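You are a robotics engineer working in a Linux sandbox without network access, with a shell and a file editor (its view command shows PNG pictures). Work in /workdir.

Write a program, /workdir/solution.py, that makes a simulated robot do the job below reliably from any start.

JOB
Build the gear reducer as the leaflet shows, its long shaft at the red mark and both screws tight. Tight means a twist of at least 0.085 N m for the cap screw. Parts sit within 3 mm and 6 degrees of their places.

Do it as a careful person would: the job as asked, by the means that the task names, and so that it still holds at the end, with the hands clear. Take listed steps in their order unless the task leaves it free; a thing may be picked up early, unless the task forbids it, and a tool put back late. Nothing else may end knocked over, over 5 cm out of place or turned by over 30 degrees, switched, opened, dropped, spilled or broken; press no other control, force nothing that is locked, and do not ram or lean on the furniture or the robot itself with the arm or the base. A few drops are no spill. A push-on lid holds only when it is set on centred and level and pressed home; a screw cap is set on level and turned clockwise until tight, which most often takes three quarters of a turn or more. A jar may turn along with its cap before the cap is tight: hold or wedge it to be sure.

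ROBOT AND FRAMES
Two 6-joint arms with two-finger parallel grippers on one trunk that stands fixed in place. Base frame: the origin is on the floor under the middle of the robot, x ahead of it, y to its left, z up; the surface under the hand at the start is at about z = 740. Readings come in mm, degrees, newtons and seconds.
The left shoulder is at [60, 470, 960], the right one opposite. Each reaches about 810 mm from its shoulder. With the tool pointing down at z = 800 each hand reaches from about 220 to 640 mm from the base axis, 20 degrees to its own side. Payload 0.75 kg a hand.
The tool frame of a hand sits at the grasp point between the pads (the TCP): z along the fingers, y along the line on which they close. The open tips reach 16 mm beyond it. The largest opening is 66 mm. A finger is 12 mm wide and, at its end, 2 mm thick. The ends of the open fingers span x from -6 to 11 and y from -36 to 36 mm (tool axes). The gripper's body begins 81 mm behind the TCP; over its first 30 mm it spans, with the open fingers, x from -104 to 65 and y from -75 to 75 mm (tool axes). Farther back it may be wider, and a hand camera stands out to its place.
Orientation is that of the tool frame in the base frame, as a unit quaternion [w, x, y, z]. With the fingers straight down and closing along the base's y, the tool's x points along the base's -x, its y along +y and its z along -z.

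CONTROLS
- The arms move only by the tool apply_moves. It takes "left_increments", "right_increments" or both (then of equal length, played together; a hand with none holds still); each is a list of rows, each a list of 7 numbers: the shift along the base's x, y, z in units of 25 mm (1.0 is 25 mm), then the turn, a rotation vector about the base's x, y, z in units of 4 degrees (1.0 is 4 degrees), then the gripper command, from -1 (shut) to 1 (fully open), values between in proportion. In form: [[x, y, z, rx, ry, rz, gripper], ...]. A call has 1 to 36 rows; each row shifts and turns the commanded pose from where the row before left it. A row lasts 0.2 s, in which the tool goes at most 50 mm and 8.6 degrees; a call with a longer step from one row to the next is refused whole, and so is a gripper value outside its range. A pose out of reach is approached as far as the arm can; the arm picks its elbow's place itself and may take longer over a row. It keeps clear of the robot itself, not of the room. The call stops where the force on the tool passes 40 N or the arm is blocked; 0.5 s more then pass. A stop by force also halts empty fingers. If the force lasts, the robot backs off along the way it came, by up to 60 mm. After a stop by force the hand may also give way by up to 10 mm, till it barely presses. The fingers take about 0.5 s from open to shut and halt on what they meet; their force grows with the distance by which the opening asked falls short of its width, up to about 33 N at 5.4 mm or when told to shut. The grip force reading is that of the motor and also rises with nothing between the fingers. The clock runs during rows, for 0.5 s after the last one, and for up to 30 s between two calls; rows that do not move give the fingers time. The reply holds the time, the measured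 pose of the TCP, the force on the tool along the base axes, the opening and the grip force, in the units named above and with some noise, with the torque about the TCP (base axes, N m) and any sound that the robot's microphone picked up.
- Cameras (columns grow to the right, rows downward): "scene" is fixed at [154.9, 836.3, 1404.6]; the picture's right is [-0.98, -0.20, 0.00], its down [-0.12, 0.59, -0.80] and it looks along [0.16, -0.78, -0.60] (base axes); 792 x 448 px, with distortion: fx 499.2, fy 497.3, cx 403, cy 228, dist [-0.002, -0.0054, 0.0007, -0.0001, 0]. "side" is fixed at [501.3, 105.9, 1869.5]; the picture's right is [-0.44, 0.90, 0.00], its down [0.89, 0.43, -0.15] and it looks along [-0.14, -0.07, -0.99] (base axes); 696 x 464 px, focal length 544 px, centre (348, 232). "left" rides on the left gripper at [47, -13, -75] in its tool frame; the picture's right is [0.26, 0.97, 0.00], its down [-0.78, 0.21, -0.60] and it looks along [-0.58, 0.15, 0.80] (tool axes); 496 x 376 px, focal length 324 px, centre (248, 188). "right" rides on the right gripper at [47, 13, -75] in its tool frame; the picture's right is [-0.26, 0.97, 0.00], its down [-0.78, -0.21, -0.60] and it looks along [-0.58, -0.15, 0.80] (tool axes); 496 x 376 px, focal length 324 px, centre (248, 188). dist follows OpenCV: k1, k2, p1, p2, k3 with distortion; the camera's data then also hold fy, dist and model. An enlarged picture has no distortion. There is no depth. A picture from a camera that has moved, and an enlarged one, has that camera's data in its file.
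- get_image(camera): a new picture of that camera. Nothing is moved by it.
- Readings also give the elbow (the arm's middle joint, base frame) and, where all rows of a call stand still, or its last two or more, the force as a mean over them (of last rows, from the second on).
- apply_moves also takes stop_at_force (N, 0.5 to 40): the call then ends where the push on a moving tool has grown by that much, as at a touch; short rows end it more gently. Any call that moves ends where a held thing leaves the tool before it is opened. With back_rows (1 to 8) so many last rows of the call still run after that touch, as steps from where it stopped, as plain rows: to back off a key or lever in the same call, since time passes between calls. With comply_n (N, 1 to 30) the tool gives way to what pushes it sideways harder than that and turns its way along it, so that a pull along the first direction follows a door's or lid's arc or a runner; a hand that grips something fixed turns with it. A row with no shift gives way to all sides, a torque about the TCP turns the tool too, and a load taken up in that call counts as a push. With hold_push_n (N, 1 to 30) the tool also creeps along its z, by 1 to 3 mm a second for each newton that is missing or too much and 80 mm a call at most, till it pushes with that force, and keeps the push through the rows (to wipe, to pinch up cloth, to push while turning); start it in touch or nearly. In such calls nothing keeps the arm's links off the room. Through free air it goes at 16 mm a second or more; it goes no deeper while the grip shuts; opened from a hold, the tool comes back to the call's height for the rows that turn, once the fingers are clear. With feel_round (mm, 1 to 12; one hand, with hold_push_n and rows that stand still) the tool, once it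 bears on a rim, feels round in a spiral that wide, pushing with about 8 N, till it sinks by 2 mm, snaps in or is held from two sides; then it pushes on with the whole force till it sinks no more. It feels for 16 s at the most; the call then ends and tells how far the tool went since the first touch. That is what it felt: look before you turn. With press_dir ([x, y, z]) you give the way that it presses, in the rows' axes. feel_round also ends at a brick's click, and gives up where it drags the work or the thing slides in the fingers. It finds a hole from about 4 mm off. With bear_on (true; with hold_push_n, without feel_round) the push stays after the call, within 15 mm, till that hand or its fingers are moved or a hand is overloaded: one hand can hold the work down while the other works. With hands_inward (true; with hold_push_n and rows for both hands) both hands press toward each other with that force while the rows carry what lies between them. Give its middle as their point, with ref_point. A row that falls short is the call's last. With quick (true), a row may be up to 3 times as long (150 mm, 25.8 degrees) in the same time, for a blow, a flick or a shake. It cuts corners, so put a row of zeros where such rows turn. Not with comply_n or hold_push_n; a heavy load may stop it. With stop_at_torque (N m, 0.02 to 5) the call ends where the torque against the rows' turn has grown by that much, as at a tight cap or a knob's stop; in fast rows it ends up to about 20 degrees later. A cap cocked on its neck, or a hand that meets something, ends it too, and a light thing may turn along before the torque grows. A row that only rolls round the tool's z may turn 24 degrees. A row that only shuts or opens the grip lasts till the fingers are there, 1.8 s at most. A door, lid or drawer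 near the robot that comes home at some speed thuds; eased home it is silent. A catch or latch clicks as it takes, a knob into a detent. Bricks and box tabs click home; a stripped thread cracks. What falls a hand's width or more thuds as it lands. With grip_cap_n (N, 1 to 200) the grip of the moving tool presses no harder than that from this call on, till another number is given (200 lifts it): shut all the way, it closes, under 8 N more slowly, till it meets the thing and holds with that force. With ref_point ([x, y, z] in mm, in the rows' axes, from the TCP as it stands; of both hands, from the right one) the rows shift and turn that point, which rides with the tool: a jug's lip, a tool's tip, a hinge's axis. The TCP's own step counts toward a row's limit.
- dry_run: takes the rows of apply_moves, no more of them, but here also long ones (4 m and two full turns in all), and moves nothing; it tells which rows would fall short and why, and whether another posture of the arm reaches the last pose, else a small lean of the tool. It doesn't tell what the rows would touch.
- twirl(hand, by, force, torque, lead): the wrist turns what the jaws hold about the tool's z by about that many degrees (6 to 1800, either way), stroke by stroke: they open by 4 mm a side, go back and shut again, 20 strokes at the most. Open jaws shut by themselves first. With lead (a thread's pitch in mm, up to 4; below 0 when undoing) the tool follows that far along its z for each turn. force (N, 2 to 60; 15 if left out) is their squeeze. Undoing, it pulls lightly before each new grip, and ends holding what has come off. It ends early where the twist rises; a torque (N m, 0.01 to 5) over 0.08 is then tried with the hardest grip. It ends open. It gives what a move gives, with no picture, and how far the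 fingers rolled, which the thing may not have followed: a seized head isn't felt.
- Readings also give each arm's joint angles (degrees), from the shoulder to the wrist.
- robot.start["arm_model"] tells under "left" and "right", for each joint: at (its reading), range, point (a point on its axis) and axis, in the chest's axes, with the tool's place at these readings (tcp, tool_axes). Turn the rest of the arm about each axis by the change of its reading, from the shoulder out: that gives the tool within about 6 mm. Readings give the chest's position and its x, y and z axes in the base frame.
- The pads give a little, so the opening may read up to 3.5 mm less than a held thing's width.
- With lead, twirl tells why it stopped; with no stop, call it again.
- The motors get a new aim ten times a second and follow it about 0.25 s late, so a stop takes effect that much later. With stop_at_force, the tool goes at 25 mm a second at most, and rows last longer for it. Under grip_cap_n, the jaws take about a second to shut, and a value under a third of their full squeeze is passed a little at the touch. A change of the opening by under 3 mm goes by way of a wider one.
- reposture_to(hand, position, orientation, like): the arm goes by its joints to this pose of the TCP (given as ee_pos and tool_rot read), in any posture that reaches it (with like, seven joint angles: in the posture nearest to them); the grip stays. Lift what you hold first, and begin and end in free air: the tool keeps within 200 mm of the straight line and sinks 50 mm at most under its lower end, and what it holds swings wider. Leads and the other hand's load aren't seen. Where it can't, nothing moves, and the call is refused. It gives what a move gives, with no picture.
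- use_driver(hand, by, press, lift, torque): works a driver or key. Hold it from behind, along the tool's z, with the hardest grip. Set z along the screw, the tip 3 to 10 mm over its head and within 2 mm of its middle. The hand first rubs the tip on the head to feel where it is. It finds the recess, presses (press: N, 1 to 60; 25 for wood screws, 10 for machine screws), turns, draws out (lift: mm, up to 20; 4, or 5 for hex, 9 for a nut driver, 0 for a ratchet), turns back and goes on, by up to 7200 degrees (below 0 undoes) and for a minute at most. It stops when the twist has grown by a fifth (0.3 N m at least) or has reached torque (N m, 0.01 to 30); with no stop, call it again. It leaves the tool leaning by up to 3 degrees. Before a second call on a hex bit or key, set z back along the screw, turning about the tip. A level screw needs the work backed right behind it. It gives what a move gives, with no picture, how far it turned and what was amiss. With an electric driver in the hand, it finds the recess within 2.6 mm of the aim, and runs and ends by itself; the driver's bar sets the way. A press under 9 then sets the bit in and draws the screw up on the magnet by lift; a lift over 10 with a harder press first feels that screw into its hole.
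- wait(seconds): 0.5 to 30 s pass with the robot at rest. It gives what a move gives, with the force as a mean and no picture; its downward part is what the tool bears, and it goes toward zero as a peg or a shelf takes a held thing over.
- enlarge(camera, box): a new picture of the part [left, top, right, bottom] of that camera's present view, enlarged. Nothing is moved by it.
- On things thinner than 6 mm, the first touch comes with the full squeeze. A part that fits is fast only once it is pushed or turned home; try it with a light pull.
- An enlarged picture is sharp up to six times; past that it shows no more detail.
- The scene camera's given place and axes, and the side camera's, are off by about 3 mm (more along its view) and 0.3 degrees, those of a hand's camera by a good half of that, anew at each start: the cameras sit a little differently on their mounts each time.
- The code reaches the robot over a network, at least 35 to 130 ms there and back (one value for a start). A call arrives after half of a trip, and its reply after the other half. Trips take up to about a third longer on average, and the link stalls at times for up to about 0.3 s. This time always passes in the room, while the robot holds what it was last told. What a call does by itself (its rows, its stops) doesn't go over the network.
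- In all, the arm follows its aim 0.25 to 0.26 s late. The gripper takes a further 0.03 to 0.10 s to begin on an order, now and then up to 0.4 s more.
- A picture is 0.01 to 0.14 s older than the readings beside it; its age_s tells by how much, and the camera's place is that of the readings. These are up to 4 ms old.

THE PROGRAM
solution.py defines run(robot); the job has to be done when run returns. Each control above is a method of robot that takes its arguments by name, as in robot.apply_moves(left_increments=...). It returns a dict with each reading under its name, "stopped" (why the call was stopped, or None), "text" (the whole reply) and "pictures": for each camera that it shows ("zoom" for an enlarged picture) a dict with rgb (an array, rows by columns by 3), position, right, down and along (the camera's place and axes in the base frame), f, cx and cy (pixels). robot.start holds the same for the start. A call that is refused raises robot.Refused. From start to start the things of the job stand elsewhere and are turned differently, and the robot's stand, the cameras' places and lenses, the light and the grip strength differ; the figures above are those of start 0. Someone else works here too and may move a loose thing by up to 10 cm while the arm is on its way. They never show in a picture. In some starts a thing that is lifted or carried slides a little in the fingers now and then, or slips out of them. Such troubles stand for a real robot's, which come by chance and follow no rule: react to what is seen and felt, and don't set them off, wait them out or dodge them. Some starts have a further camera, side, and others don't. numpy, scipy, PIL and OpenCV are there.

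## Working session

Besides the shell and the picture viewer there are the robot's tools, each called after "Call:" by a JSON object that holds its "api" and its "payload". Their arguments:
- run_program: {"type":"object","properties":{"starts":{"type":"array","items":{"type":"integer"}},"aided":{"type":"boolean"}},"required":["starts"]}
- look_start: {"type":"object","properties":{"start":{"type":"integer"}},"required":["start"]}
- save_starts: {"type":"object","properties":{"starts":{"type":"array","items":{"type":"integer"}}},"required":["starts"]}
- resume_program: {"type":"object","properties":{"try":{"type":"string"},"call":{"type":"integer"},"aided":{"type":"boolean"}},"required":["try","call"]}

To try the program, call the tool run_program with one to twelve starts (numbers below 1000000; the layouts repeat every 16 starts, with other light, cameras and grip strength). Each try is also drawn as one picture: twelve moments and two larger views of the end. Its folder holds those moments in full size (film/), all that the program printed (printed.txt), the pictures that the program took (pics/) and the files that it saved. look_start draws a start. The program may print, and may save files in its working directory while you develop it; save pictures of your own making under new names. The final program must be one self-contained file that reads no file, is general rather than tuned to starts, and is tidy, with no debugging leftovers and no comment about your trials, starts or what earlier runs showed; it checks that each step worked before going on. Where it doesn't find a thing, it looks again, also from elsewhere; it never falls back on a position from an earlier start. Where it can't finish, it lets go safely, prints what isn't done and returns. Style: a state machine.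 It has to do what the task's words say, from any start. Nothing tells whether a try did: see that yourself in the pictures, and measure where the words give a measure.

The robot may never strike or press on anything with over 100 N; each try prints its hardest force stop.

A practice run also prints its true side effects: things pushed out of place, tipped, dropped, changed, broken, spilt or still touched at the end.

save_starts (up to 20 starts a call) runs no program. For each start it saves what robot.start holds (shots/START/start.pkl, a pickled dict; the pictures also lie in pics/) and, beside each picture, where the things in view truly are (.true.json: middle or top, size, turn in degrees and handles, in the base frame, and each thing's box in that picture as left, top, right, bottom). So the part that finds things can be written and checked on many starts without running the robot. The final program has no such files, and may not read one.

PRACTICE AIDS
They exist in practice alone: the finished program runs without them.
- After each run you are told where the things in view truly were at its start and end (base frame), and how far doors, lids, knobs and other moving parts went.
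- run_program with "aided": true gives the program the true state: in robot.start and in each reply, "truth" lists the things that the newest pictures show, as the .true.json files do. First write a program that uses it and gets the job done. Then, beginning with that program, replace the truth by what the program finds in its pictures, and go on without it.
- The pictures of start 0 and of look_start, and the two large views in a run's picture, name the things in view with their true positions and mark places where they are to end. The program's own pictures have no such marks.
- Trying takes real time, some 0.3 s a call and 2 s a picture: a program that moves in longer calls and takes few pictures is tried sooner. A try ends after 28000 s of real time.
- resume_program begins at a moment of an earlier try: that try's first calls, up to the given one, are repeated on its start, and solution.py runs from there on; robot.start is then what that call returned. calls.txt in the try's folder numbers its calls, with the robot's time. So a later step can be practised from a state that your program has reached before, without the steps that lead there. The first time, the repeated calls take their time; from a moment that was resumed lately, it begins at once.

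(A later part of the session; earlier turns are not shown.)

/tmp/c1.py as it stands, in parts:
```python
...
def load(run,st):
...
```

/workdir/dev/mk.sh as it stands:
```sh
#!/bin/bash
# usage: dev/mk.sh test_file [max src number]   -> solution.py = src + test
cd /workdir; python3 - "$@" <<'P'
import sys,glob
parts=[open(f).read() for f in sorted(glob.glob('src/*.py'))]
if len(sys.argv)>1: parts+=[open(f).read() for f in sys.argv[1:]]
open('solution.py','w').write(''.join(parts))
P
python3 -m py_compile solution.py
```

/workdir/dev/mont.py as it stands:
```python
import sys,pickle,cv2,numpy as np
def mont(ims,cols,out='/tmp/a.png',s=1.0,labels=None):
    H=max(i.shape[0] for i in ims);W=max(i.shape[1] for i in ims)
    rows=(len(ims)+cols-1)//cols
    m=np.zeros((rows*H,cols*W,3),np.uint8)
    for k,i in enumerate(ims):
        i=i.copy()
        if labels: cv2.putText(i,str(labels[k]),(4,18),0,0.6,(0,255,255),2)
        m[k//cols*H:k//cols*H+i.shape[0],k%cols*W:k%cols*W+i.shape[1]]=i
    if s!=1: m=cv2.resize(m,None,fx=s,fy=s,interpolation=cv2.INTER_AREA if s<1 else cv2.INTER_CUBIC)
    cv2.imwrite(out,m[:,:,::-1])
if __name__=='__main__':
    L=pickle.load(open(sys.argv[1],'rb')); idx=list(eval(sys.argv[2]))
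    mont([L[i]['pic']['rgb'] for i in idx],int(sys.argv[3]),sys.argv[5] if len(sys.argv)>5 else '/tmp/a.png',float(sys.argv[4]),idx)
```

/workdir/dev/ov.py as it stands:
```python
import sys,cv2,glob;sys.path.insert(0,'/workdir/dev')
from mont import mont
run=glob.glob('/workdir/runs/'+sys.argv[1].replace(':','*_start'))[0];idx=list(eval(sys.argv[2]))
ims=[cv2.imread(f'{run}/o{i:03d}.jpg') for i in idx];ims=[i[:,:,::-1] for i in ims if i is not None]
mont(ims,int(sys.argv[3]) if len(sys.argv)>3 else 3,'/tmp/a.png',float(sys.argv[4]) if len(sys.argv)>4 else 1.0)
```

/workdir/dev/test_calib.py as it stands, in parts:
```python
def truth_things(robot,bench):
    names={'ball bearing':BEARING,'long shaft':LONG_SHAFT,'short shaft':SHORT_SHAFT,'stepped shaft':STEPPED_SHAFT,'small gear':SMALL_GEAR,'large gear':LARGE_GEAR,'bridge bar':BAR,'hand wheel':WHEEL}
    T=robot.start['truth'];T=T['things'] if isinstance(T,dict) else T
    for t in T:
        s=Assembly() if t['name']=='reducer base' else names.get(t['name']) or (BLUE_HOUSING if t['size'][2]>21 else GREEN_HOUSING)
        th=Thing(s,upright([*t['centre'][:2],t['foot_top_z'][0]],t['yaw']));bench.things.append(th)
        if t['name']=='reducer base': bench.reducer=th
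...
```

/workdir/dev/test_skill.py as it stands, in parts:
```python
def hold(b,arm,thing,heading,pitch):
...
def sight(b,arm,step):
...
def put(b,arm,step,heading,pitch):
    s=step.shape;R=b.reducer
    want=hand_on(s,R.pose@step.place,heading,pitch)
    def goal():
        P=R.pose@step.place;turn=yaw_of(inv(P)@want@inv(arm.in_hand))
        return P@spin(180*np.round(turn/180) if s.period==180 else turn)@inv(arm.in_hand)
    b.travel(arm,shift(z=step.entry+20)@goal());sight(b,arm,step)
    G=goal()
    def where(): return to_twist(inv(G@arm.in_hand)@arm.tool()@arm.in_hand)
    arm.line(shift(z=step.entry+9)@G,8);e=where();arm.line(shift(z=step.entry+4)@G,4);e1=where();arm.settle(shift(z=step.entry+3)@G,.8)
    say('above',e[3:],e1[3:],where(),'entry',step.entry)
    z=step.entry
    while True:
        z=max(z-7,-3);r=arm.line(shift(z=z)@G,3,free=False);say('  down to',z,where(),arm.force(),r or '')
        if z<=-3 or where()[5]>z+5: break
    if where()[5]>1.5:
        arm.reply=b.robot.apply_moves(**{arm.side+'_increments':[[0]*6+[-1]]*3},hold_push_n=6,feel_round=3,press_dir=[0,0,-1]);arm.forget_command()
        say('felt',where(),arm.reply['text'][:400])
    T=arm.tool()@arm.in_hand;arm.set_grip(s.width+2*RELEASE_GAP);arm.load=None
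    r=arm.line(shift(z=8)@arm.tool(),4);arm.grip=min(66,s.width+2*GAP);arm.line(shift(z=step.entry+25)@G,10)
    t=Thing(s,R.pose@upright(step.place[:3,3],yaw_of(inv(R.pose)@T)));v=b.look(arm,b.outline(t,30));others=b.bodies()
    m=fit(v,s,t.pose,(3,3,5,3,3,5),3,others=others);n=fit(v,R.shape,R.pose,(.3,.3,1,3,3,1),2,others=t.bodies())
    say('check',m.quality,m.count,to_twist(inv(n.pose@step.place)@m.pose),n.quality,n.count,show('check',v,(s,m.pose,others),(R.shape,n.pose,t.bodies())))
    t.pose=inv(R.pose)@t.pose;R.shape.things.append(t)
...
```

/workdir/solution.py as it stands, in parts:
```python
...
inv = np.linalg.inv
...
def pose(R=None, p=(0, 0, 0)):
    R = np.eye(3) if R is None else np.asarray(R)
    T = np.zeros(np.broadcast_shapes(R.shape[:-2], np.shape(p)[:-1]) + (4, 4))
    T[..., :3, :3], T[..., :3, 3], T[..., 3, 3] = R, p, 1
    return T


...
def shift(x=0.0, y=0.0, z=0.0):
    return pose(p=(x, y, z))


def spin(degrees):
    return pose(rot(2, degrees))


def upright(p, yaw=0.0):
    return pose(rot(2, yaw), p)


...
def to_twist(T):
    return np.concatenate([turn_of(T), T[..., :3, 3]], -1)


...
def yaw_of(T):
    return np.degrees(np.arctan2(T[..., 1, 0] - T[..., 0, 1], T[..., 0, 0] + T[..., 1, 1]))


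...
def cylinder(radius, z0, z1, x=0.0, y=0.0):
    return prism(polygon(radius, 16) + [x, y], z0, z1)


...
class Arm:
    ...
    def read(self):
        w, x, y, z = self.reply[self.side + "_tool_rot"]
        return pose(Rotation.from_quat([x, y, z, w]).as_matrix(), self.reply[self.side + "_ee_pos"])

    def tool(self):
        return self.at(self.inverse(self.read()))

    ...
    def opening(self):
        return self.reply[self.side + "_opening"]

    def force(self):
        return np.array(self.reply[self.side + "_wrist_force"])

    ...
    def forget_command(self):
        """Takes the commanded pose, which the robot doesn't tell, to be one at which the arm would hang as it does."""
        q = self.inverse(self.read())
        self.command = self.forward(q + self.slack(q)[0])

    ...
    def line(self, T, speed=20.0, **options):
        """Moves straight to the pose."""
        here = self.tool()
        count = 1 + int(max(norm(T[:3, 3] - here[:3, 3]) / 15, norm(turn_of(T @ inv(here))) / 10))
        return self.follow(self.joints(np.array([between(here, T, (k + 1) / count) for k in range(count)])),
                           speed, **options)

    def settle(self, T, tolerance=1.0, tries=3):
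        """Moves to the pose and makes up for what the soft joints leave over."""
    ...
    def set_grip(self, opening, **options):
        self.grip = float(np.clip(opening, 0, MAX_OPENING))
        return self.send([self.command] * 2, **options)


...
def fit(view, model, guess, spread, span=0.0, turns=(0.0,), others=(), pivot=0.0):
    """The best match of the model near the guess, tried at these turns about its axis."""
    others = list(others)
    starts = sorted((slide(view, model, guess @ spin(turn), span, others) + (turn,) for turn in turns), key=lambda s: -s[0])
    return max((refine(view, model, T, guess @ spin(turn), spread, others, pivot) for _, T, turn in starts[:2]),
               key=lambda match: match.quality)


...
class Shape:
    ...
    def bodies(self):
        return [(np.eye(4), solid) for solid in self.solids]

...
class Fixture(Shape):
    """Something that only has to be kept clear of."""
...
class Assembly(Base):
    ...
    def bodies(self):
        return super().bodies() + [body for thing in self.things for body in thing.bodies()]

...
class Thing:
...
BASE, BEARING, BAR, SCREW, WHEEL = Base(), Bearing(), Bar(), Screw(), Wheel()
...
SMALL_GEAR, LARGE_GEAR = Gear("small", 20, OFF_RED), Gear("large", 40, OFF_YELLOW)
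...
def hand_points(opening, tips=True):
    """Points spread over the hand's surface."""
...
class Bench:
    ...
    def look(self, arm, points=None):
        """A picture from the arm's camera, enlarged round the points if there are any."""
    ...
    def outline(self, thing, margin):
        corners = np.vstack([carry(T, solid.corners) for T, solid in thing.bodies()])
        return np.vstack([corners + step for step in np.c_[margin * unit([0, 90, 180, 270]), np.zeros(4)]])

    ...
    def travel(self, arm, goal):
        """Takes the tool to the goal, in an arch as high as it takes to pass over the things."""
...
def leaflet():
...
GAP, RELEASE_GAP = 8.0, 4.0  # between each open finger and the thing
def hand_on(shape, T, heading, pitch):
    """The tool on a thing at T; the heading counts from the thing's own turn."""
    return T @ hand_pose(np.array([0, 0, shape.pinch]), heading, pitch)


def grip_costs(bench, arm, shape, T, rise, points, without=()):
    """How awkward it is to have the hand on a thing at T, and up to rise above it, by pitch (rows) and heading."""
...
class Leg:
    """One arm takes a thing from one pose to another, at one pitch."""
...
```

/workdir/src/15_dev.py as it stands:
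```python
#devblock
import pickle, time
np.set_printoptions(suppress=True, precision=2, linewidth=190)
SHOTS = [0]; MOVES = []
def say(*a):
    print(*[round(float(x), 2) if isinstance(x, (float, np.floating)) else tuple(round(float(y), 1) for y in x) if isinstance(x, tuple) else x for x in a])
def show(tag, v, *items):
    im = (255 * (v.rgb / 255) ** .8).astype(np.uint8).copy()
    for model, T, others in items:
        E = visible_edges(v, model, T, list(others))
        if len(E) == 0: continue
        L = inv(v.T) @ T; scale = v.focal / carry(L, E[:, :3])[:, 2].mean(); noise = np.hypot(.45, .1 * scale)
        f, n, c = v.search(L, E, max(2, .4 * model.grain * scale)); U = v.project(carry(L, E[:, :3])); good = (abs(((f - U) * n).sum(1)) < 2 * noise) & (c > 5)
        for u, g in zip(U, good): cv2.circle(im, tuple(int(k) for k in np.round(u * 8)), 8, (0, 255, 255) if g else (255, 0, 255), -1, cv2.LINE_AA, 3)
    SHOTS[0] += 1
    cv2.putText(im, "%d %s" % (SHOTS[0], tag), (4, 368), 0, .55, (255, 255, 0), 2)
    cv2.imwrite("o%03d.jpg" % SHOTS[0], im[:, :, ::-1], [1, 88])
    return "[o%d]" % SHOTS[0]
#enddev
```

View /workdir/runs/013_start0/film.png

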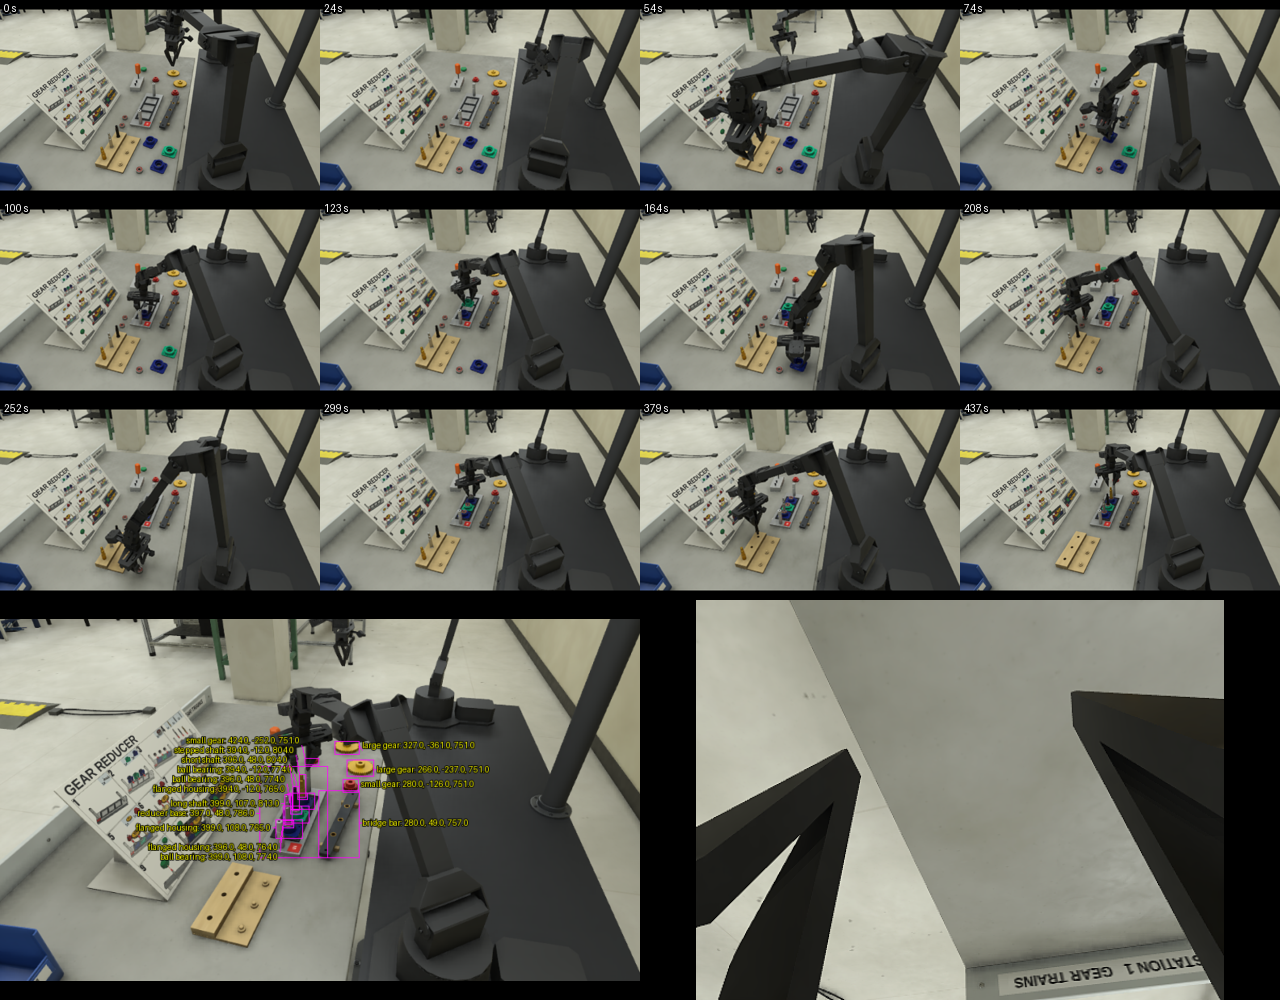

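```bash
cd /workdir; python3 dev/ov.py 013:0 "[19,20,21,23,24,26]" 3 1; cat shots/0/pics/*side*.true.json | head -c 3000; ls shots/0/pics
```

```text
{"time_s": 0.0, "things": [{"name": "reducer base", "centre": [397.0, 48.0, 786.0], "size": [270.0, 100.0, 92.0], "yaw": -92.0, "tilt": 0, "foot_top_z": [740.0, 832.0], "box": [277, 204, 415, 308]}, {"name": "flanged housing", "centre": [269.0, 377.0, 751.0], "size": [58.0, 48.0, 23.0], "yaw": 168.0, "tilt": 0, "foot_top_z": [740.0, 763.0], "box": [499, 254, 532, 287]}, {"name": "ball bearing", "centre": [337.0, 408.0, 746.0], "size": [26.0, 26.0, 12.0], "yaw": -133.0, "tilt": 0, "foot_top_z": [740.0, 752.0], "box": [509, 300, 524, 313]}, {"name": "long shaft", "centre": [476.0, 334.0, 795.0], "size": [16.0, 16.0, 98.0], "yaw": -95.0, "tilt": 0, "foot_top_z": [746.0, 844.0], "box": [453, 349, 468, 358]}, {"name": "flanged housing", "centre": [241.0, 300.0, 750.0], "size": [58.0, 48.0, 20.0], "yaw": 171.0, "tilt": 0, "foot_top_z": [740.0, 760.0], "box": [471, 226, 503, 259]}, {"name": "ball bearing", "centre": [492.0, 135.0, 746.0], "size": [26.0, 26.0, 12.0], "yaw": -131.0, "tilt": 0, "foot_top_z": [740.0, 752.0], "box": [357, 309, 370, 323]}, {"name": "short shaft", "centre": [470.0, 275.0, 786.0], "size": [16.0, 16.0, 81.0], "yaw": -95.0, "tilt": 0, "foot_top_z": [746.0, 827.0], "box": [427, 333, 439, 342]}, {"name": "flanged housing", "centre": [331.0, 263.0, 751.0], "size": [58.0, 48.0, 23.0], "yaw": 75.0, "tilt": 0, "foot_top_z": [740.0, 763.0], "box": [436, 257, 470, 289]}, {"name": "ball bearing", "centre": [486.0, 191.0, 746.0], "size": [26.0, 26.0, 12.0], "yaw": 55.0, "tilt": 0, "foot_top_z": [740.0, 752.0], "box": [383, 319, 396, 332]}, {"name": "stepped shaft", "centre": [481.0, 394.0, 786.0], "size": [16.0, 16.0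, 81.0], "yaw": -95.0, "tilt": 0, "foot_top_z": [746.0, 827.0], "box": [479, 365, 494, 375]}, {"name": "small gear", "centre": [280.0, -126.0, 751.0], "size": [44.0, 44.0, 22.0], "yaw": -110.0, "tilt": 0, "foot_top_z": [740.0, 762.0], "box": [294, 161, 307, 181]}, {"name": "large gear", "centre": [266.0, -237.0, 751.0], "size": [84.0, 84.0, 22.0], "yaw": 5.0, "tilt": 0, "foot_top_z": [740.0, 762.0], "box": [234, 123, 273, 162]}, {"name": "small gear", "centre": [424.0, -252.0, 751.0], "size": [44.0, 44.0, 22.0], "yaw": -36.0, "tilt": 0, "foot_top_z": [740.0, 762.0], "box": [202, 194, 223, 215]}, {"name": "large gear", "centre": [327.0, -361.0, 751.0], "size": [84.0, 84.0, 22.0], "yaw": 73.0, "tilt": 0, "foot_top_z": [740.0, 762.0], "box": [169, 123, 209, 162]}, {"name": "bridge bar", "centre": [280.0, 49.0, 757.0], "size": [260.0, 28.0, 10.0], "yaw": -97.0, "tilt": 0, "foot_top_z": [752.0, 762.0], "box": [316, 166, 428, 245]}, {"name": "hand wheel", "centre": [535.0, -365.0, 751.0], "size": [42.0, 42.0, 22.0], "yaw": 106.0, "tilt": 0, "foot_top_z": [740.0, 762.0], "box": [127, 217, 149, 237]}]}000_left.json
000_left.png
000_left.true.json
000_right.json
000_right.png
000_right.true.json
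000_scene.json
000_scene.png
000_scene.true.json
000_side.json
000_side.png
000_side.true.json
```

View /tmp/a.png

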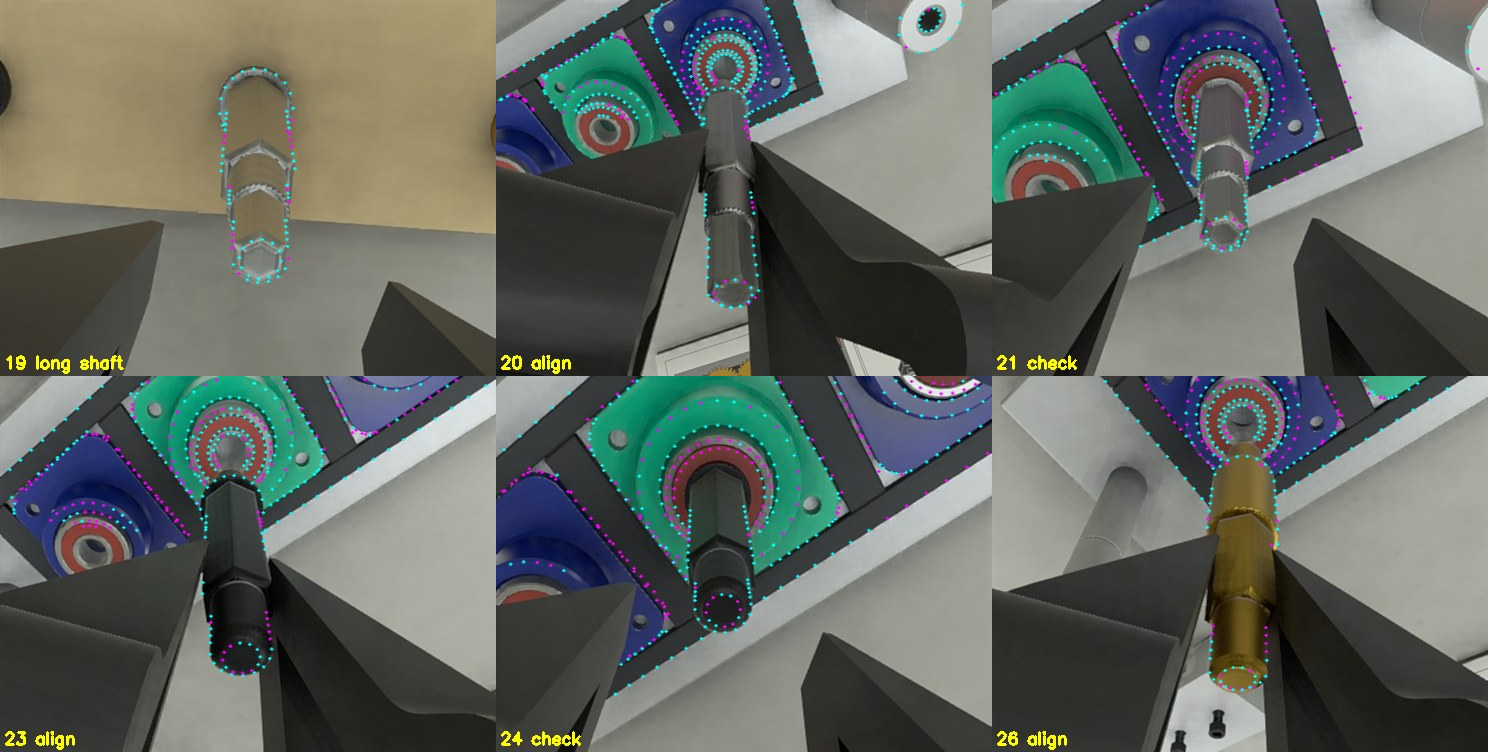

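```bash
cd /workdir/runs; for d in 011_* 012_* 013_*; do echo $d $(stat -c %y $d/solution.py | cut -c12-19) $(stat -c %y $d/printed.txt | cut -c12-19) $(ls -tr $d/pics/*.png | head -1 | xargs stat -c %y | cut -c12-19)  $(ls -t $d/pics/*.png | head -1 | xargs stat -c %y | cut -c12-19) $(wc -l < $d/calls.txt) $(ls -tr $d/o0*.jpg 2>/dev/null| head -1 | xargs -r stat -c %y | cut -c12-19) $(ls -t $d/o0*.jpg 2>/dev/null| head -1 | xargs -r stat -c %y | cut -c12-19); done; stat -c '%n %y' 013_start0/o0*.jpg | cut -c1-45; cat 013_start0/calls.txt | head -5
```

```text
011_start0 00:06:54 00:09:32 00:00:00 00:00:00 60 00:07:11 00:09:32
011_start4 00:06:55 00:09:34 00:00:00 00:00:00 60 00:07:10 00:09:34
011_start9 00:06:52 00:09:34 00:00:00 00:00:00 60 00:07:09 00:09:34
012_start3 00:19:06 00:23:11 00:00:00 00:00:00 95 00:19:25 00:23:11
012_start9 00:19:06 00:23:20 00:00:00 00:00:00 102 00:19:26 00:23:20
013_start0 00:28:06 00:42:33 00:00:00 00:00:00 213 00:29:50 00:42:33
013_start0/o001.jpg 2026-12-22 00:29:50.35470
013_start0/o002.jpg 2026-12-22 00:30:13.63463
013_start0/o003.jpg 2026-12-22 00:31:06.86206
013_start0/o004.jpg 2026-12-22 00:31:15.55114
013_start0/o005.jpg 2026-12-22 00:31:39.26724
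013_start0/o006.jpg 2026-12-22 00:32:38.01463
013_start0/o007.jpg 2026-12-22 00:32:47.92278
013_start0/o008.jpg 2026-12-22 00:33:18.06066
013_start0/o009.jpg 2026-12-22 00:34:30.43587
013_start0/o010.jpg 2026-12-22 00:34:40.31863
013_start0/o011.jpg 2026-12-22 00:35:02.71252
013_start0/o012.jpg 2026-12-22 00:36:06.90763
013_start0/o013.jpg 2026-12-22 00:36:15.72664
013_start0/o014.jpg 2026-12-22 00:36:40.95917
013_start0/o015.jpg 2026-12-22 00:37:09.72567
013_start0/o016.jpg 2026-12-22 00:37:16.09864
013_start0/o017.jpg 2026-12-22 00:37:35.88664
013_start0/o018.jpg 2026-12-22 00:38:52.50107
013_start0/o019.jpg 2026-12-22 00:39:01.10566
013_start0/o020.jpg 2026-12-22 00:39:31.12986
013_start0/o021.jpg 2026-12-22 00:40:09.05987
013_start0/o022.jpg 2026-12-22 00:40:13.94486
013_start0/o023.jpg 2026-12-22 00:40:36.82056
013_start0/o024.jpg 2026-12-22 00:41:14.15992
013_start0/o025.jpg 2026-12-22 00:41:24.21053
013_start0/o026.jpg 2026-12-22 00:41:50.47587
013_start0/o027.jpg 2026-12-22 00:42:33.24914
1 3.8 s apply_moves
2 7.9 s apply_moves
3 11.9 s apply_moves
4 12.0 s enlarge
5 16.4 s apply_moves
```

```bash
cd /workdir; head -20 runs/013_start0/printed.txt | cut -c1-420; python3 - <<'P'
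import pickle
s=pickle.load(open('shots/0/start.pkl','rb'));print(s.keys())
P
cat runs/013_start0/pics/$(ls runs/013_start0/pics | tail -2 | head -1) | head -c 900; ls runs/013_start0/pics | tail -4
```

```text
calibrated 12 [-1.36 -0.19 -0.19  1.88 -2.98  2.73 -0.07  0.14  0.14 -1.06  0.05  0.79  0.03  0.14 -0.01 -1.21 -1.13  0.52] [-0.54  0.35 -0.78 -0.55  1.9  -0.02  0.02  0.04  0.02  0.48 -0.01 -0.34 -0.18 -0.04 -0.    1.21  1.13 -0.45] [401.35  43.92 739.93 -93.16] 0.3
===== blue housing left 0.35 0.0 280.0 280.0 56.6
inspect blue housing 0.8 94 [-0.18 -0.03 -0.02  0.5   1.46  0.51] [o1]
grasp [ 0.8  -0.66  0.39] [-0.09  0.05 -0.    0.8  -0.66  0.39] open 35.5 [ 0.11 -0.23  0.12  0.24  0.13  0.75]
lifted 35.5 [-0.7  0.9 -3.5] None
sight held 0.74 73 [-1.05  0.27  0.64  0.98 -0.7   0.38] base 1.0 56 [ 0.    0.11  0.05 -0.17  0.06  0.31] [o2]
above [-0.48 -0.12 12.62] [ 0.53 -0.81  6.83] [-0.16 -0.02  0.12 -0.05 -0.21  6.2 ] entry 3.0
  down to -3 [-0.43 -0.69  0.34  2.31 -1.36  2.55] [-3.3  2.8  8.5] 
felt [-0.96 -0.98 -0.2   0.68 -0.84 -1.27] t: 100.4
left_ee_pos: [401.8, 116.1, 777.1]
left_tool_rot: [-0.021, 0.636, 0.772, -0.003]
left_wrist_force: [-1.4, 1.8, 1.5]
left_mean force: [0.4, 0.21, 7.27]
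left_moment: [-0.08, -0.03, 0.02]
left_opening: 35.5
left_gripper_force: 32.6
left_joint angles: [45.7, 43.0, 0.0, 79.8, 0.7, 59.7, -33.7]
left_elbow: [233.0, 293.1, 1137.0]
right_ee_pos: [367.4, -515.3, 992.3]
right_tool_rot: [0.016, -0.00
dict_keys(['stopped', 'text', 't', 'left_ee_pos', 'left_tool_rot', 'left_wrist_force', 'left_moment', 'left_opening', 'left_gripper_force', 'left_joint angles', 'left_elbow', 'right_ee_pos', 'right_tool_rot', 'right_wrist_force', 'right_moment', 'right_opening', 'right_gripper_force', 'right_joint angles', 'right_elbow', 'chest position', 'chest axes', 'pictures', 'arm_model'])
{"position": [353.1, 34.0, 937.4], "right": [0.5656, 0.8228, -0.0544], "down": [0.6279, -0.387, 0.6753], "along": [0.5346, -0.4161, -0.7356], "f": 699.8, "cx": 210.2, "cy": 405.8, "age_s": 0.091}235_zoom.json
235_zoom.png
248_zoom.json
248_zoom.png
```

```bash
cd /workdir; python3 - <<'P'
s=open('src/15_dev.py').read()
s=s.replace("#enddev","""class Counted:
    def __init__(self, robot, start=None, calls=0):
        self._robot, self.start, self.Refused, self.calls, self.last = robot, start or robot.start, robot.Refused, calls, robot.start
    def __getattr__(self, name):
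        def call(**k):
            self.calls += 1
            self.last = getattr(self._robot, name)(**k) if True else None
            if "t" in self.last: self.t = self.last["t"]
            return self.last
        return call
def checkpoint(robot, obj):
    named = {id(v): k for k, v in globals().items() if isinstance(v, (type, Shape)) and k.isidentifier() and (not isinstance(v, type) or v.__module__ == __name__)}
    class P(pickle.Pickler):
        def persistent_id(self, o): return "robot" if o is robot else named.get(id(o))
    with open("ck_%03d.pkl" % robot.calls, "wb") as f: P(f).dump((robot.start, robot.calls, obj))
    return "<ck %d t %.0f>" % (robot.calls, robot.__dict__.get("t", 0))
def restore(robot, path):
    counted = Counted(robot)
    class U(pickle.Unpickler):
        def persistent_load(self, k): return counted if k == "robot" else globals()[k]
    counted.start, counted.calls, obj = U(open(path, "rb")).load()
    return counted, obj
#enddev""")
open('src/15_dev.py','w').write(s)
P
cat > dev/test_rest.py <<'P'

def setup013(robot):
    s0=pickle.load(open('/workdir/shots/0/start.pkl','rb'));now=robot.start
    print(now.keys())
    robot=Counted(robot,dict(s0),213);b=Bench(robot)
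    b.arms[0].errors=np.array([-1.36,-0.19,-0.19,1.88,-2.98,2.73,-0.07,0.14,0.14,-1.06,0.05,0.79,0.03,0.14,-0.01,-1.21,-1.13,0.52])
    b.arms[1].errors=np.array([-0.54,0.35,-0.78,-0.55,1.9,-0.02,0.02,0.04,0.02,0.48,-0.01,-0.34,-0.18,-0.04,-0.,1.21,1.13,-0.45])
    r=robot.wait(seconds=0.5)
    for a in b.arms: a.reply=r;a.forget_command();a.grip=a.opening()
    robot.start['truth']=json.load(open('/workdir/shots/0/pics/000_side.true.json'));truth_things(robot,b)
    T0=b.reducer.pose.copy();b.table=739.93;b.reducer.pose=upright([401.35,43.92,739.93],-93.16)
    b.things=[t for t in b.things if t is b.reducer or t.shape in (SMALL_GEAR,LARGE_GEAR,BAR,WHEEL)]
    b.things+=[Thing(SCREW,upright([517,-181,759.5])),Thing(SCREW,upright([505,-150,759.5])),Thing(Fixture('driver',20,[cylinder(18,0,130)]),upright([535,-231,740]))]
    for t in b.things:
        if t is not b.reducer: t.pose=b.reducer.pose@inv(T0)@t.pose
    b.reducer.shape.things=[Thing(s.shape,s.place) for s in leaflet()[:9]]
    return b
import json
def snap(b,arm,tag,pts):
    v=b.look(arm,pts);return show(tag,v)
def put_gear(b,arm,step,heading,pitch,mode):
    s=step.shape;R=b.reducer
    want=hand_on(s,R.pose@step.place,heading,pitch)
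    def goal():
        P=R.pose@step.place;turn=yaw_of(inv(P)@want@inv(arm.in_hand))
        return P@spin(turn)
    b.travel(arm,shift(z=step.entry+20)@goal()@inv(arm.in_hand));sight(b,arm,step)
    P=goal();G=lambda z,a=0:shift(z=z)@P@spin(a)@inv(arm.in_hand)
    def where(): return to_twist(inv(P)@arm.tool()@arm.in_hand)
    box=lambda:b.outline(Thing(s,arm.tool()@arm.in_hand),25)
    arm.line(G(step.entry+5),5);arm.settle(G(step.entry+3),.8);say('above',where(),'entry',step.entry)
    a=0;tries=0
    for z in (step.entry-8,56,42,30,16,4,-3):
        if z>step.entry-8: continue
        while True:
            r=arm.line(G(z,a),4,free=False);w=where();say('  down to',z,w,arm.force(),r or '')
            if w[5]<max(z,0)+3 or tries>8: break
            tries+=1;say('blocked',snap(b,arm,'blocked',box()))
            if mode=='roll' and tries==1:
                ref=(arm.tool()@arm.in_hand)[:3,3]-arm.tool()[:3,3]
                arm.line(G(w[5]-1,a),4,free=False)
                arm.reply=b.robot.apply_moves(**{arm.side+'_increments':[[0,0,0,0,0,-1.5,-1]]*6},hold_push_n=3,press_dir=[0,0,-1],ref_point=ref.tolist());arm.forget_command()
                w=where();a=w[2];say('rolled',w,arm.reply['text'][-300:],snap(b,arm,'rolled',box()))
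            else:
                a+=14 if w[5]>30 else 90/s.radius*2.2
                arm.line(G(w[5]+4,w[2]),4);arm.line(G(w[5]+4,a),4);say('   lifted',where())
    T=arm.tool()@arm.in_hand;arm.set_grip(s.width+2*RELEASE_GAP);arm.load=None
    arm.grip=min(66,s.width+2*GAP);arm.line(shift(z=max(step.entry-10,25))@arm.tool(),10)
    t=Thing(s,R.pose@upright(step.place[:3,3],yaw_of(inv(R.pose)@T)));v=b.look(arm,b.outline(t,30));others=b.bodies()
    m=fit(v,s,t.pose,(1,1,5,1,1,5),2,others=others);n=fit(v,R.shape,R.pose,(.3,.3,1,3,3,1),2,others=t.bodies())
    say('check',m.quality,m.count,to_twist(inv(n.pose@step.place)@m.pose),n.quality,n.count,show('check',v,(s,m.pose,others),(R.shape,n.pose,t.bodies())))
    t.pose=inv(R.pose)@t.pose;R.shape.things.append(t)
def do2(b,step,putter,*a):
    s=step.shape;best=[];ck=checkpoint(b.robot,b)
    for t in b.things:
        if t.shape is s:
            for arm in b.arms:
                leg=Leg(arm,s,grip_costs(b,arm,s,t.pose,40,hand_points(s.width+2*GAP),[t]),grip_costs(b,arm,s,b.reducer.pose@step.place,step.entry+20,hand_points(s.width+2*RELEASE_GAP,False)),s.period!=180)
                best.append((leg.cost,leg,t))
    c,leg,t=min(best,key=lambda x:x[0]);say('=====',s.name,leg.arm.side,c,leg.pitch,leg.take,leg.put,ck)
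    hold(b,leg.arm,t,leg.take,leg.pitch);putter(b,leg.arm,step,leg.put,leg.pitch,*a)
def run(robot):
    b=setup013(robot)
    for step,mode in zip(leaflet()[9:13],('roll','roll','lift','lift')): do2(b,step,put_gear,mode)
    say(checkpoint(b.robot,b))
P
dev/mk.sh dev/test_calib.py dev/test_skill.py dev/test_rest.py; python3 - <<'P'
import sys,pickle,os
sys.path.insert(0,'/workdir');os.chdir('/tmp')
import solution as S
s0=pickle.load(open('/workdir/shots/0/start.pkl','rb'))
class R:
    start=s0;Refused=Exception
    def wait(s,**k): return s0
b=S.setup013(R());print(S.checkpoint(b.robot,b));r,b2=S.restore(R(),'ck_214.pkl');print(b2.things[1].shape is S.SMALL_GEAR,b2.robot is r,r.calls)
P
```

```text
dict_keys(['stopped', 'text', 't', 'left_ee_pos', 'left_tool_rot', 'left_wrist_force', 'left_moment', 'left_opening', 'left_gripper_force', 'left_joint angles', 'left_elbow', 'right_ee_pos', 'right_tool_rot', 'right_wrist_force', 'right_moment', 'right_opening', 'right_gripper_force', 'right_joint angles', 'right_elbow', 'chest position', 'chest axes', 'pictures', 'arm_model'])
<ck 214 t 0>
True True 214
```

Call:
{"api": "resume_program", "payload": {"try": "013_start0", "call": 213, "aided": true}}

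```text
start 0: the program ran to its end; ended at 608 s after 91 calls; force stops 2, the hardest at 56 N; side effects: none; picture: runs/014_start0/film.png
truly, at the start (base frame, mm): reducer base middle [397.0, 48.0, 786.0], turned -92.0 degrees; flanged housing middle [269.0, 377.0, 751.0], turned 168.0 degrees; ball bearing middle [337.0, 408.0, 746.0], turned -133.0 degrees; long shaft middle [476.0, 334.0, 795.0], turned -95.0 degrees; flanged housing middle [241.0, 300.0, 750.0], turned 171.0 degrees; ball bearing middle [492.0, 135.0, 746.0], turned -131.0 degrees; short shaft middle [470.0, 275.0, 786.0], turned -95.0 degrees; flanged housing middle [331.0, 263.0, 751.0], turned 75.0 degrees; ball bearing middle [486.0, 191.0, 746.0], turned 55.0 degrees; stepped shaft middle [481.0, 394.0, 786.0], turned -95.0 degrees; small gear middle [280.0, -126.0, 751.0], turned -110.0 degrees; large gear middle [266.0, -237.0, 751.0], turned 5.0 degrees; small gear middle [424.0, -252.0, 751.0], turned -36.0 degrees; large gear middle [327.0, -361.0, 751.0], turned 73.0 degrees; bridge bar middle [280.0, 49.0, 757.0], turned -97.0 degrees; hand wheel middle [535.0, -365.0, 751.0], turned 106.0 degrees
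truly, at the end (base frame, mm): reducer base middle [397.0, 48.0, 786.0], turned -92.0 degrees; flanged housing middle [303.0, 382.0, 751.0], turned 166.0 degrees; ball bearing middle [328.0, 421.0, 746.0], turned -116.0 degrees; long shaft middle [476.0, 334.0, 795.0], turned -95.0 degrees; flanged housing middle [303.0, 267.0, 750.0], turned -90.0 degrees; ball bearing middle [492.0, 135.0, 746.0], turned -131.0 degrees; short shaft middle [470.0, 275.0, 786.0], turned -95.0 degrees; flanged housing middle [400.0, 119.0, 768.0], turned -2.0 degrees; ball bearing middle [486.0, 191.0, 746.0], turned 55.0 degrees; stepped shaft middle [481.0, 394.0, 786.0], turned -95.0 degrees; small gear middle [397.0, 107.0, 789.0], turned -116.0 degrees; large gear middle [397.0, 48.0, 769.0], turned 89.0 degrees; small gear middle [397.0, 48.0, 791.0], turned 37.0 degrees; large gear middle [394.0, -14.0, 775.0], turned 107.0 degrees; bridge bar middle [280.0, 49.0, 757.0], turned -97.0 degrees; hand wheel middle [535.0, -365.0, 751.0], turned 106.0 degrees
asp [ 0.07 -1.16  0.51] [-0.02  0.27 -0.25  0.81  0.4  -0.16] open 26.5 [-0.17 -0.21  0.03 -0.66  0.46 -0.57]
lifted 26.5 [-0.9 -0.5 -4.2] None
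sight held 0.99 86 [ 0.17  0.3  -0.03 -0.5   0.37 -3.35] base 1.0 12 [-0.   -0.06 -0.05 -0.2  -0.13 -0.13] [o5]
above [-0.01 -0.03  0.02  0.6  -0.12 64.94] entry 62.0
  down to 54.0 [-0.03 -0.19 -0.11  1.04 -0.04 55.01] [1.2 0.8 0.7] 
  down to 42 [-0.14 -0.26 -0.05  1.02 -0.03 43.49] [0.8 1.6 1.4] 
  down to 30 [-0.23 -0.32 -0.04  1.1  -0.2  31.16] [ 0.8  1.2 -0.2] 
  down to 16 [-0.2  -0.15  0.07  1.22 -0.37 17.04] [0.5 0.8 1.2] 
  down to 4 [-0.07 -0.1  -0.06 -0.2   0.56  4.92] [-0.3  0.4  1. ] 
  down to -3 [-0.22 -0.33  0.    0.88 -0.5  -1.12] [-2.4 -3.2  0.2] 
check 0.19 16 [ -0.21  -0.87 179.87   0.91   1.35   1.14] 0.31 49 [o6]
===== small gear right 1.26 15.0 20.0 150.0 <ck 261 t 533>
inspect small gear 0.84 76 [-0.12  0.12  0.57  2.38  2.61 -0.25] [o7]
grasp [ 1.21  1.09 -0.17] [-0.17  0.07  0.11  0.    0.1   0.04] open 26.6 [ 0.1  -0.02 -0.13 -0.01 -0.1   0.09]
lifted 26.6 [-0.5 -0.2 -2.5] None
sight held 0.92 58 [-0.08  0.17  0.1  -0.58 -0.12  0.36] base 0.34 45 [-0.2  -0.38  0.37 -0.95  0.33 -0.37] [o8]
above [ 0.52 -0.14  0.11 -0.42  1.43 42.42] entry 40.0
  down to 32.0 [-0.03  0.08  0.    0.08 -0.73 32.35] [-0.7 -1.   1.9] 
  down to 30 [-0.05 -0.03 -0.01  0.81 -0.37 31.14] [-0.2 -0.1  1.5] 
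  down to 16 [-0.06 -0.14  0.    1.15 -0.04 18.01] [0.5 1.1 0.7] 
  down to 4 [-0.04 -0.03  0.03  0.39 -0.46  4.09] [-0.9 -1.6  0.5] 
  down to -3 [ 0.04 -0.27  0.04  0.82 -0.36 -0.75] [0.2 0.7 1.3] 
check 0.27 23 [  1.42   0.59 129.71   1.01  -0.52  -1.43] 0.2 38 [o9]
===== large gear right 0.57 0.0 310.0 150.0 <ck 283 t 571>
inspect large gear 0.87 100 [ 0.02  0.07  0.68  0.62 -3.65  0.5 ] [o10]
grasp [-0.13 -0.09  0.15] [ 0.02  0.02  0.08 -0.13 -0.09  0.15] open 26.8 [ 0.05 -0.23  0.11 -0.1  -0.04  0.43]
lifted 26.8 [-0.4 -0.5 -3.6] None
sight held 0.91 80 [-0.41 -0.19  0.16  0.39 -0.44  0.33] base 0.0 0 [ 0. -0. -0.  0.  0.  0.] [o11]
above [-0.11 -0.22  0.14  0.98  0.04 41.61] entry 40.0
  down to 32.0 [ 0.1  -0.07 -0.01  0.26  0.97 33.04] [1.2 1.3 1. ] 
  down to 30 [ 0.06  0.16 -0.01 -0.21  0.53 30.36] [2.1 0.9 2.2] 
  down to 16 [ 0.06  0.15  0.01 -0.88  0.91 15.44] [0.5 2.8 0.5] 
  down to 4 [-0.01 -0.1   0.03  0.18  1.38  5.38] [0.4 0.4 0.8] 
  down to -3 [-0.05  0.13  0.09 -0.36  0.12 -1.51] [-0.8 -1.5 -1.2] 
check 0.16 16 [   1.95   -0.54 -159.3    -1.71    1.47   -1.45] 0.15 18 [o12]
<ck 304 t 608>
```

View /workdir/runs/014_start0/film.png

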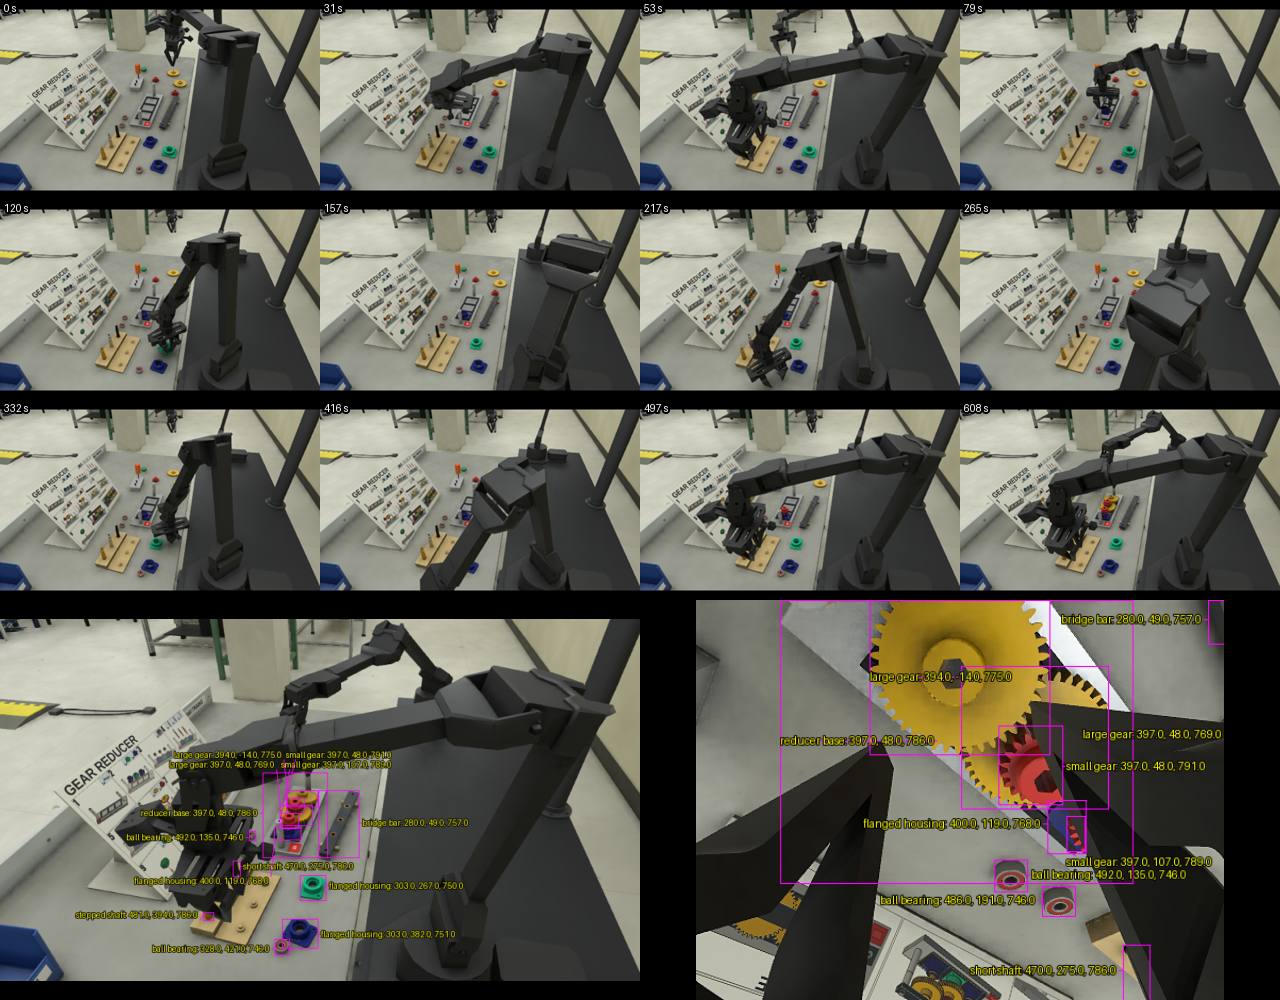

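```bash
cd /workdir; head -20 runs/014_start0/printed.txt | cut -c1-300; paste <(cut -d' ' -f1-5 runs/013_start0/calls.txt) <(cut -d' ' -f1-9 runs/014_start0/calls.txt) | sed -n '1,60p;205,220p'; ls runs/014_start0
```

```text
dict_keys(['stopped', 'text', 't', 'left_ee_pos', 'left_tool_rot', 'left_wrist_force', 'left_moment', 'left_opening', 'left_gripper_force', 'left_joint angles', 'left_elbow', 'right_ee_pos', 'right_tool_rot', 'right_wrist_force', 'right_moment', 'right_opening', 'right_gripper_force', 'right_joint a
===== small gear left 2.71 20.0 40.0 20.0 <ck 214 t 448>
inspect small gear 0.9 71 [-0.13  0.13  0.75  0.15  1.78 -0.26] [o1]
grasp [0.68 0.16 1.95] [ 0.15  0.19 -0.04 -0.38 -0.62 -0.04] open 26.7 [ 0.04 -0.31 -0.01 -1.63  0.58 -1.49]
lifted 26.7 [-1.1 -0.1 -2.1] None
sight held 0.87 55 [-0.15 -0.14 -0.13  0.42  1.6   1.29] base 0.18 39 [-0.02  0.03  0.02 -0.48 -0.22 -0.05] [o2]
above [-0.06  0.07  0.09 -0.59  0.32 81.54] entry 79.0
  down to 71.0 [ 0.14 -0.23 -0.37  1.09  0.16 71.71] [-0.4  0.   0.8] 
  down to 56 [ 0.24 -0.09  0.02  0.44  0.68 57.66] [ 1.  -1.2  0.5] 
  down to 42 [ 0.26 -0.06 -0.19  0.45  0.66 43.61] [0.1 0.4 1.5] 
  down to 30 [ 0.36 -0.07 -0.22  0.39  0.64 31.1 ] [ 0.8 -1.2  1.7] 
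  down to 16 [ 0.24 -0.04 -0.27  0.23  0.15 16.93] [ 0.  -0.1  2. ] 
  down to 4 [ 0.23 -0.02 -0.31  0.19  0.21  4.39] [ 0.  -1.   1.7] 
  down to -3 [ 0.01 -0.25  0.04  0.44  0.15 -2.28] [ 0.3 -0.2  2.2] 
check 0.58 25 [ -1.09   1.64 -20.82  -0.43  -1.93  -2.5 ] 0.17 62 [o3]
===== large gear right 2.03 15.0 330.0 150.0 <ck 238 t 490>
inspect large gear 0.92 107 [-0.03  0.03  0.26  2.65 -0.9   0.48] [o4]
grasp [ 0.07 -1.16  0.51] [-0.02  0.27 -0.25  0.81  0.4  -0.16] open 26.5 [-0.17 -0.21  0.03 -0.66  0.46 -0.57]
lifted 26.5 [-0.9 -0.5 -4.2] None
sight held 0.99 86 [ 0.17  0.3  -0.03 -0.5   0.37 -3.35] base 1.0 12 [-0.   -0.06 -0.05 -0.2  -0.13 -0.13] [o5]
1 3.8 s apply_moves	1 3.8 s apply_moves
2 7.9 s apply_moves	2 7.9 s apply_moves
3 11.9 s apply_moves	3 11.8 s apply_moves
4 12.0 s enlarge	4 11.9 s enlarge
5 16.4 s apply_moves	5 16.4 s apply_moves
6 16.5 s enlarge	6 16.5 s enlarge
7 19.7 s apply_moves	7 19.6 s apply_moves
8 19.8 s enlarge	8 19.7 s enlarge
9 24.1 s apply_moves	9 24.0 s apply_moves
10 24.2 s enlarge	10 24.1 s enlarge
11 26.9 s apply_moves	11 26.8 s apply_moves
12 27.0 s enlarge	12 26.9 s enlarge
13 31.0 s apply_moves	13 30.9 s apply_moves
14 31.1 s enlarge	14 30.9 s enlarge
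15 35.4 s apply_moves	15 35.2 s apply_moves
16 40.1 s apply_moves	16 40.0 s apply_moves
17 40.2 s enlarge	17 40.0 s enlarge
18 44.5 s apply_moves	18 44.3 s apply_moves
19 44.6 s enlarge	19 44.4 s enlarge
20 46.8 s apply_moves	20 46.6 s apply_moves
21 46.9 s enlarge	21 46.6 s enlarge
22 50.5 s apply_moves	22 50.3 s apply_moves
23 50.6 s enlarge	23 50.4 s enlarge
24 53.7 s apply_moves	24 53.4 s apply_moves
25 53.8 s enlarge	25 53.5 s enlarge
26 56.6 s apply_moves	26 56.4 s apply_moves
27 56.7 s enlarge	27 56.5 s enlarge
28 62.1 s apply_moves	28 61.8 s apply_moves
29 65.1 s apply_moves	29 64.8 s apply_moves
30 65.2 s enlarge	30 64.9 s enlarge
31 66.6 s apply_moves	31 66.3 s apply_moves
32 68.2 s apply_moves	32 67.9 s apply_moves
33 69.9 s apply_moves	33 69.6 s apply_moves
34 72.3 s apply_moves	34 72.0 s apply_moves
35 73.9 s apply_moves	35 73.5 s apply_moves
36 79.1 s apply_moves	36 78.7 s apply_moves
37 79.2 s enlarge	37 78.7 s enlarge
38 80.4 s apply_moves	38 80.0 s apply_moves
39 82.0 s apply_moves	39 81.6 s apply_moves
40 83.0 s apply_moves	40 82.6 s apply_moves
41 84.2 s apply_moves	41 83.8 s apply_moves
42 85.2 s apply_moves	42 84.7 s apply_moves
43 87.8 s apply_moves	43 87.3 s apply_moves
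44 100.4 s apply_moves	44 104.1 s apply_moves
45 101.6 s apply_moves	45 105.3 s apply_moves
46 103.6 s apply_moves	46 107.3 s apply_moves
47 105.2 s apply_moves	47 108.9 s apply_moves
48 105.3 s enlarge	48 109.0 s enlarge
49 109.9 s apply_moves	49 113.6 s apply_moves
50 110.0 s enlarge	50 113.6 s enlarge
51 111.4 s apply_moves	51 115.1 s apply_moves
52 112.8 s apply_moves	52 116.5 s apply_moves
53 114.0 s apply_moves	53 117.7 s apply_moves
54 116.2 s apply_moves	54 119.9 s apply_moves
55 117.8 s apply_moves	55 121.5 s apply_moves
56 123.1 s apply_moves	56 123.7 s apply_moves
57 123.2 s enlarge	57 123.7 s enlarge
58 124.8 s apply_moves	58 125.3 s apply_moves
59 126.2 s apply_moves	59 126.7 s apply_moves
60 127.4 s apply_moves	60 127.9 s apply_moves
205 423.7 s apply_moves	205 433.8 s apply_moves
206 424.7 s apply_moves	206 434.8 s apply_moves
207 428.1 s apply_moves	207 438.1 s apply_moves
208 429.7 s apply_moves	208 439.7 s apply_moves
209 431.1 s apply_moves	209 441.1 s apply_moves
210 432.3 s apply_moves	210 442.3 s apply_moves
211 435.1 s apply_moves	211 445.1 s apply_moves
212 436.9 s apply_moves	212 446.9 s apply_moves
213 437.0 s enlarge	213 447.0 s enlarge
	214 448.1 s wait
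	215 453.0 s apply_moves
	216 453.1 s enlarge
	217 454.6 s apply_moves
	218 456.1 s apply_moves
	219 457.6 s apply_moves
	220 458.7 s apply_moves
calls.txt
ck_214.pkl
ck_238.pkl
ck_261.pkl
ck_283.pkl
ck_304.pkl
film
film.png
o001.jpg
o002.jpg
o003.jpg
o004.jpg
o005.jpg
o006.jpg
o007.jpg
o008.jpg
o009.jpg
o010.jpg
o011.jpg
o012.jpg
pics
printed.txt
solution.py
```

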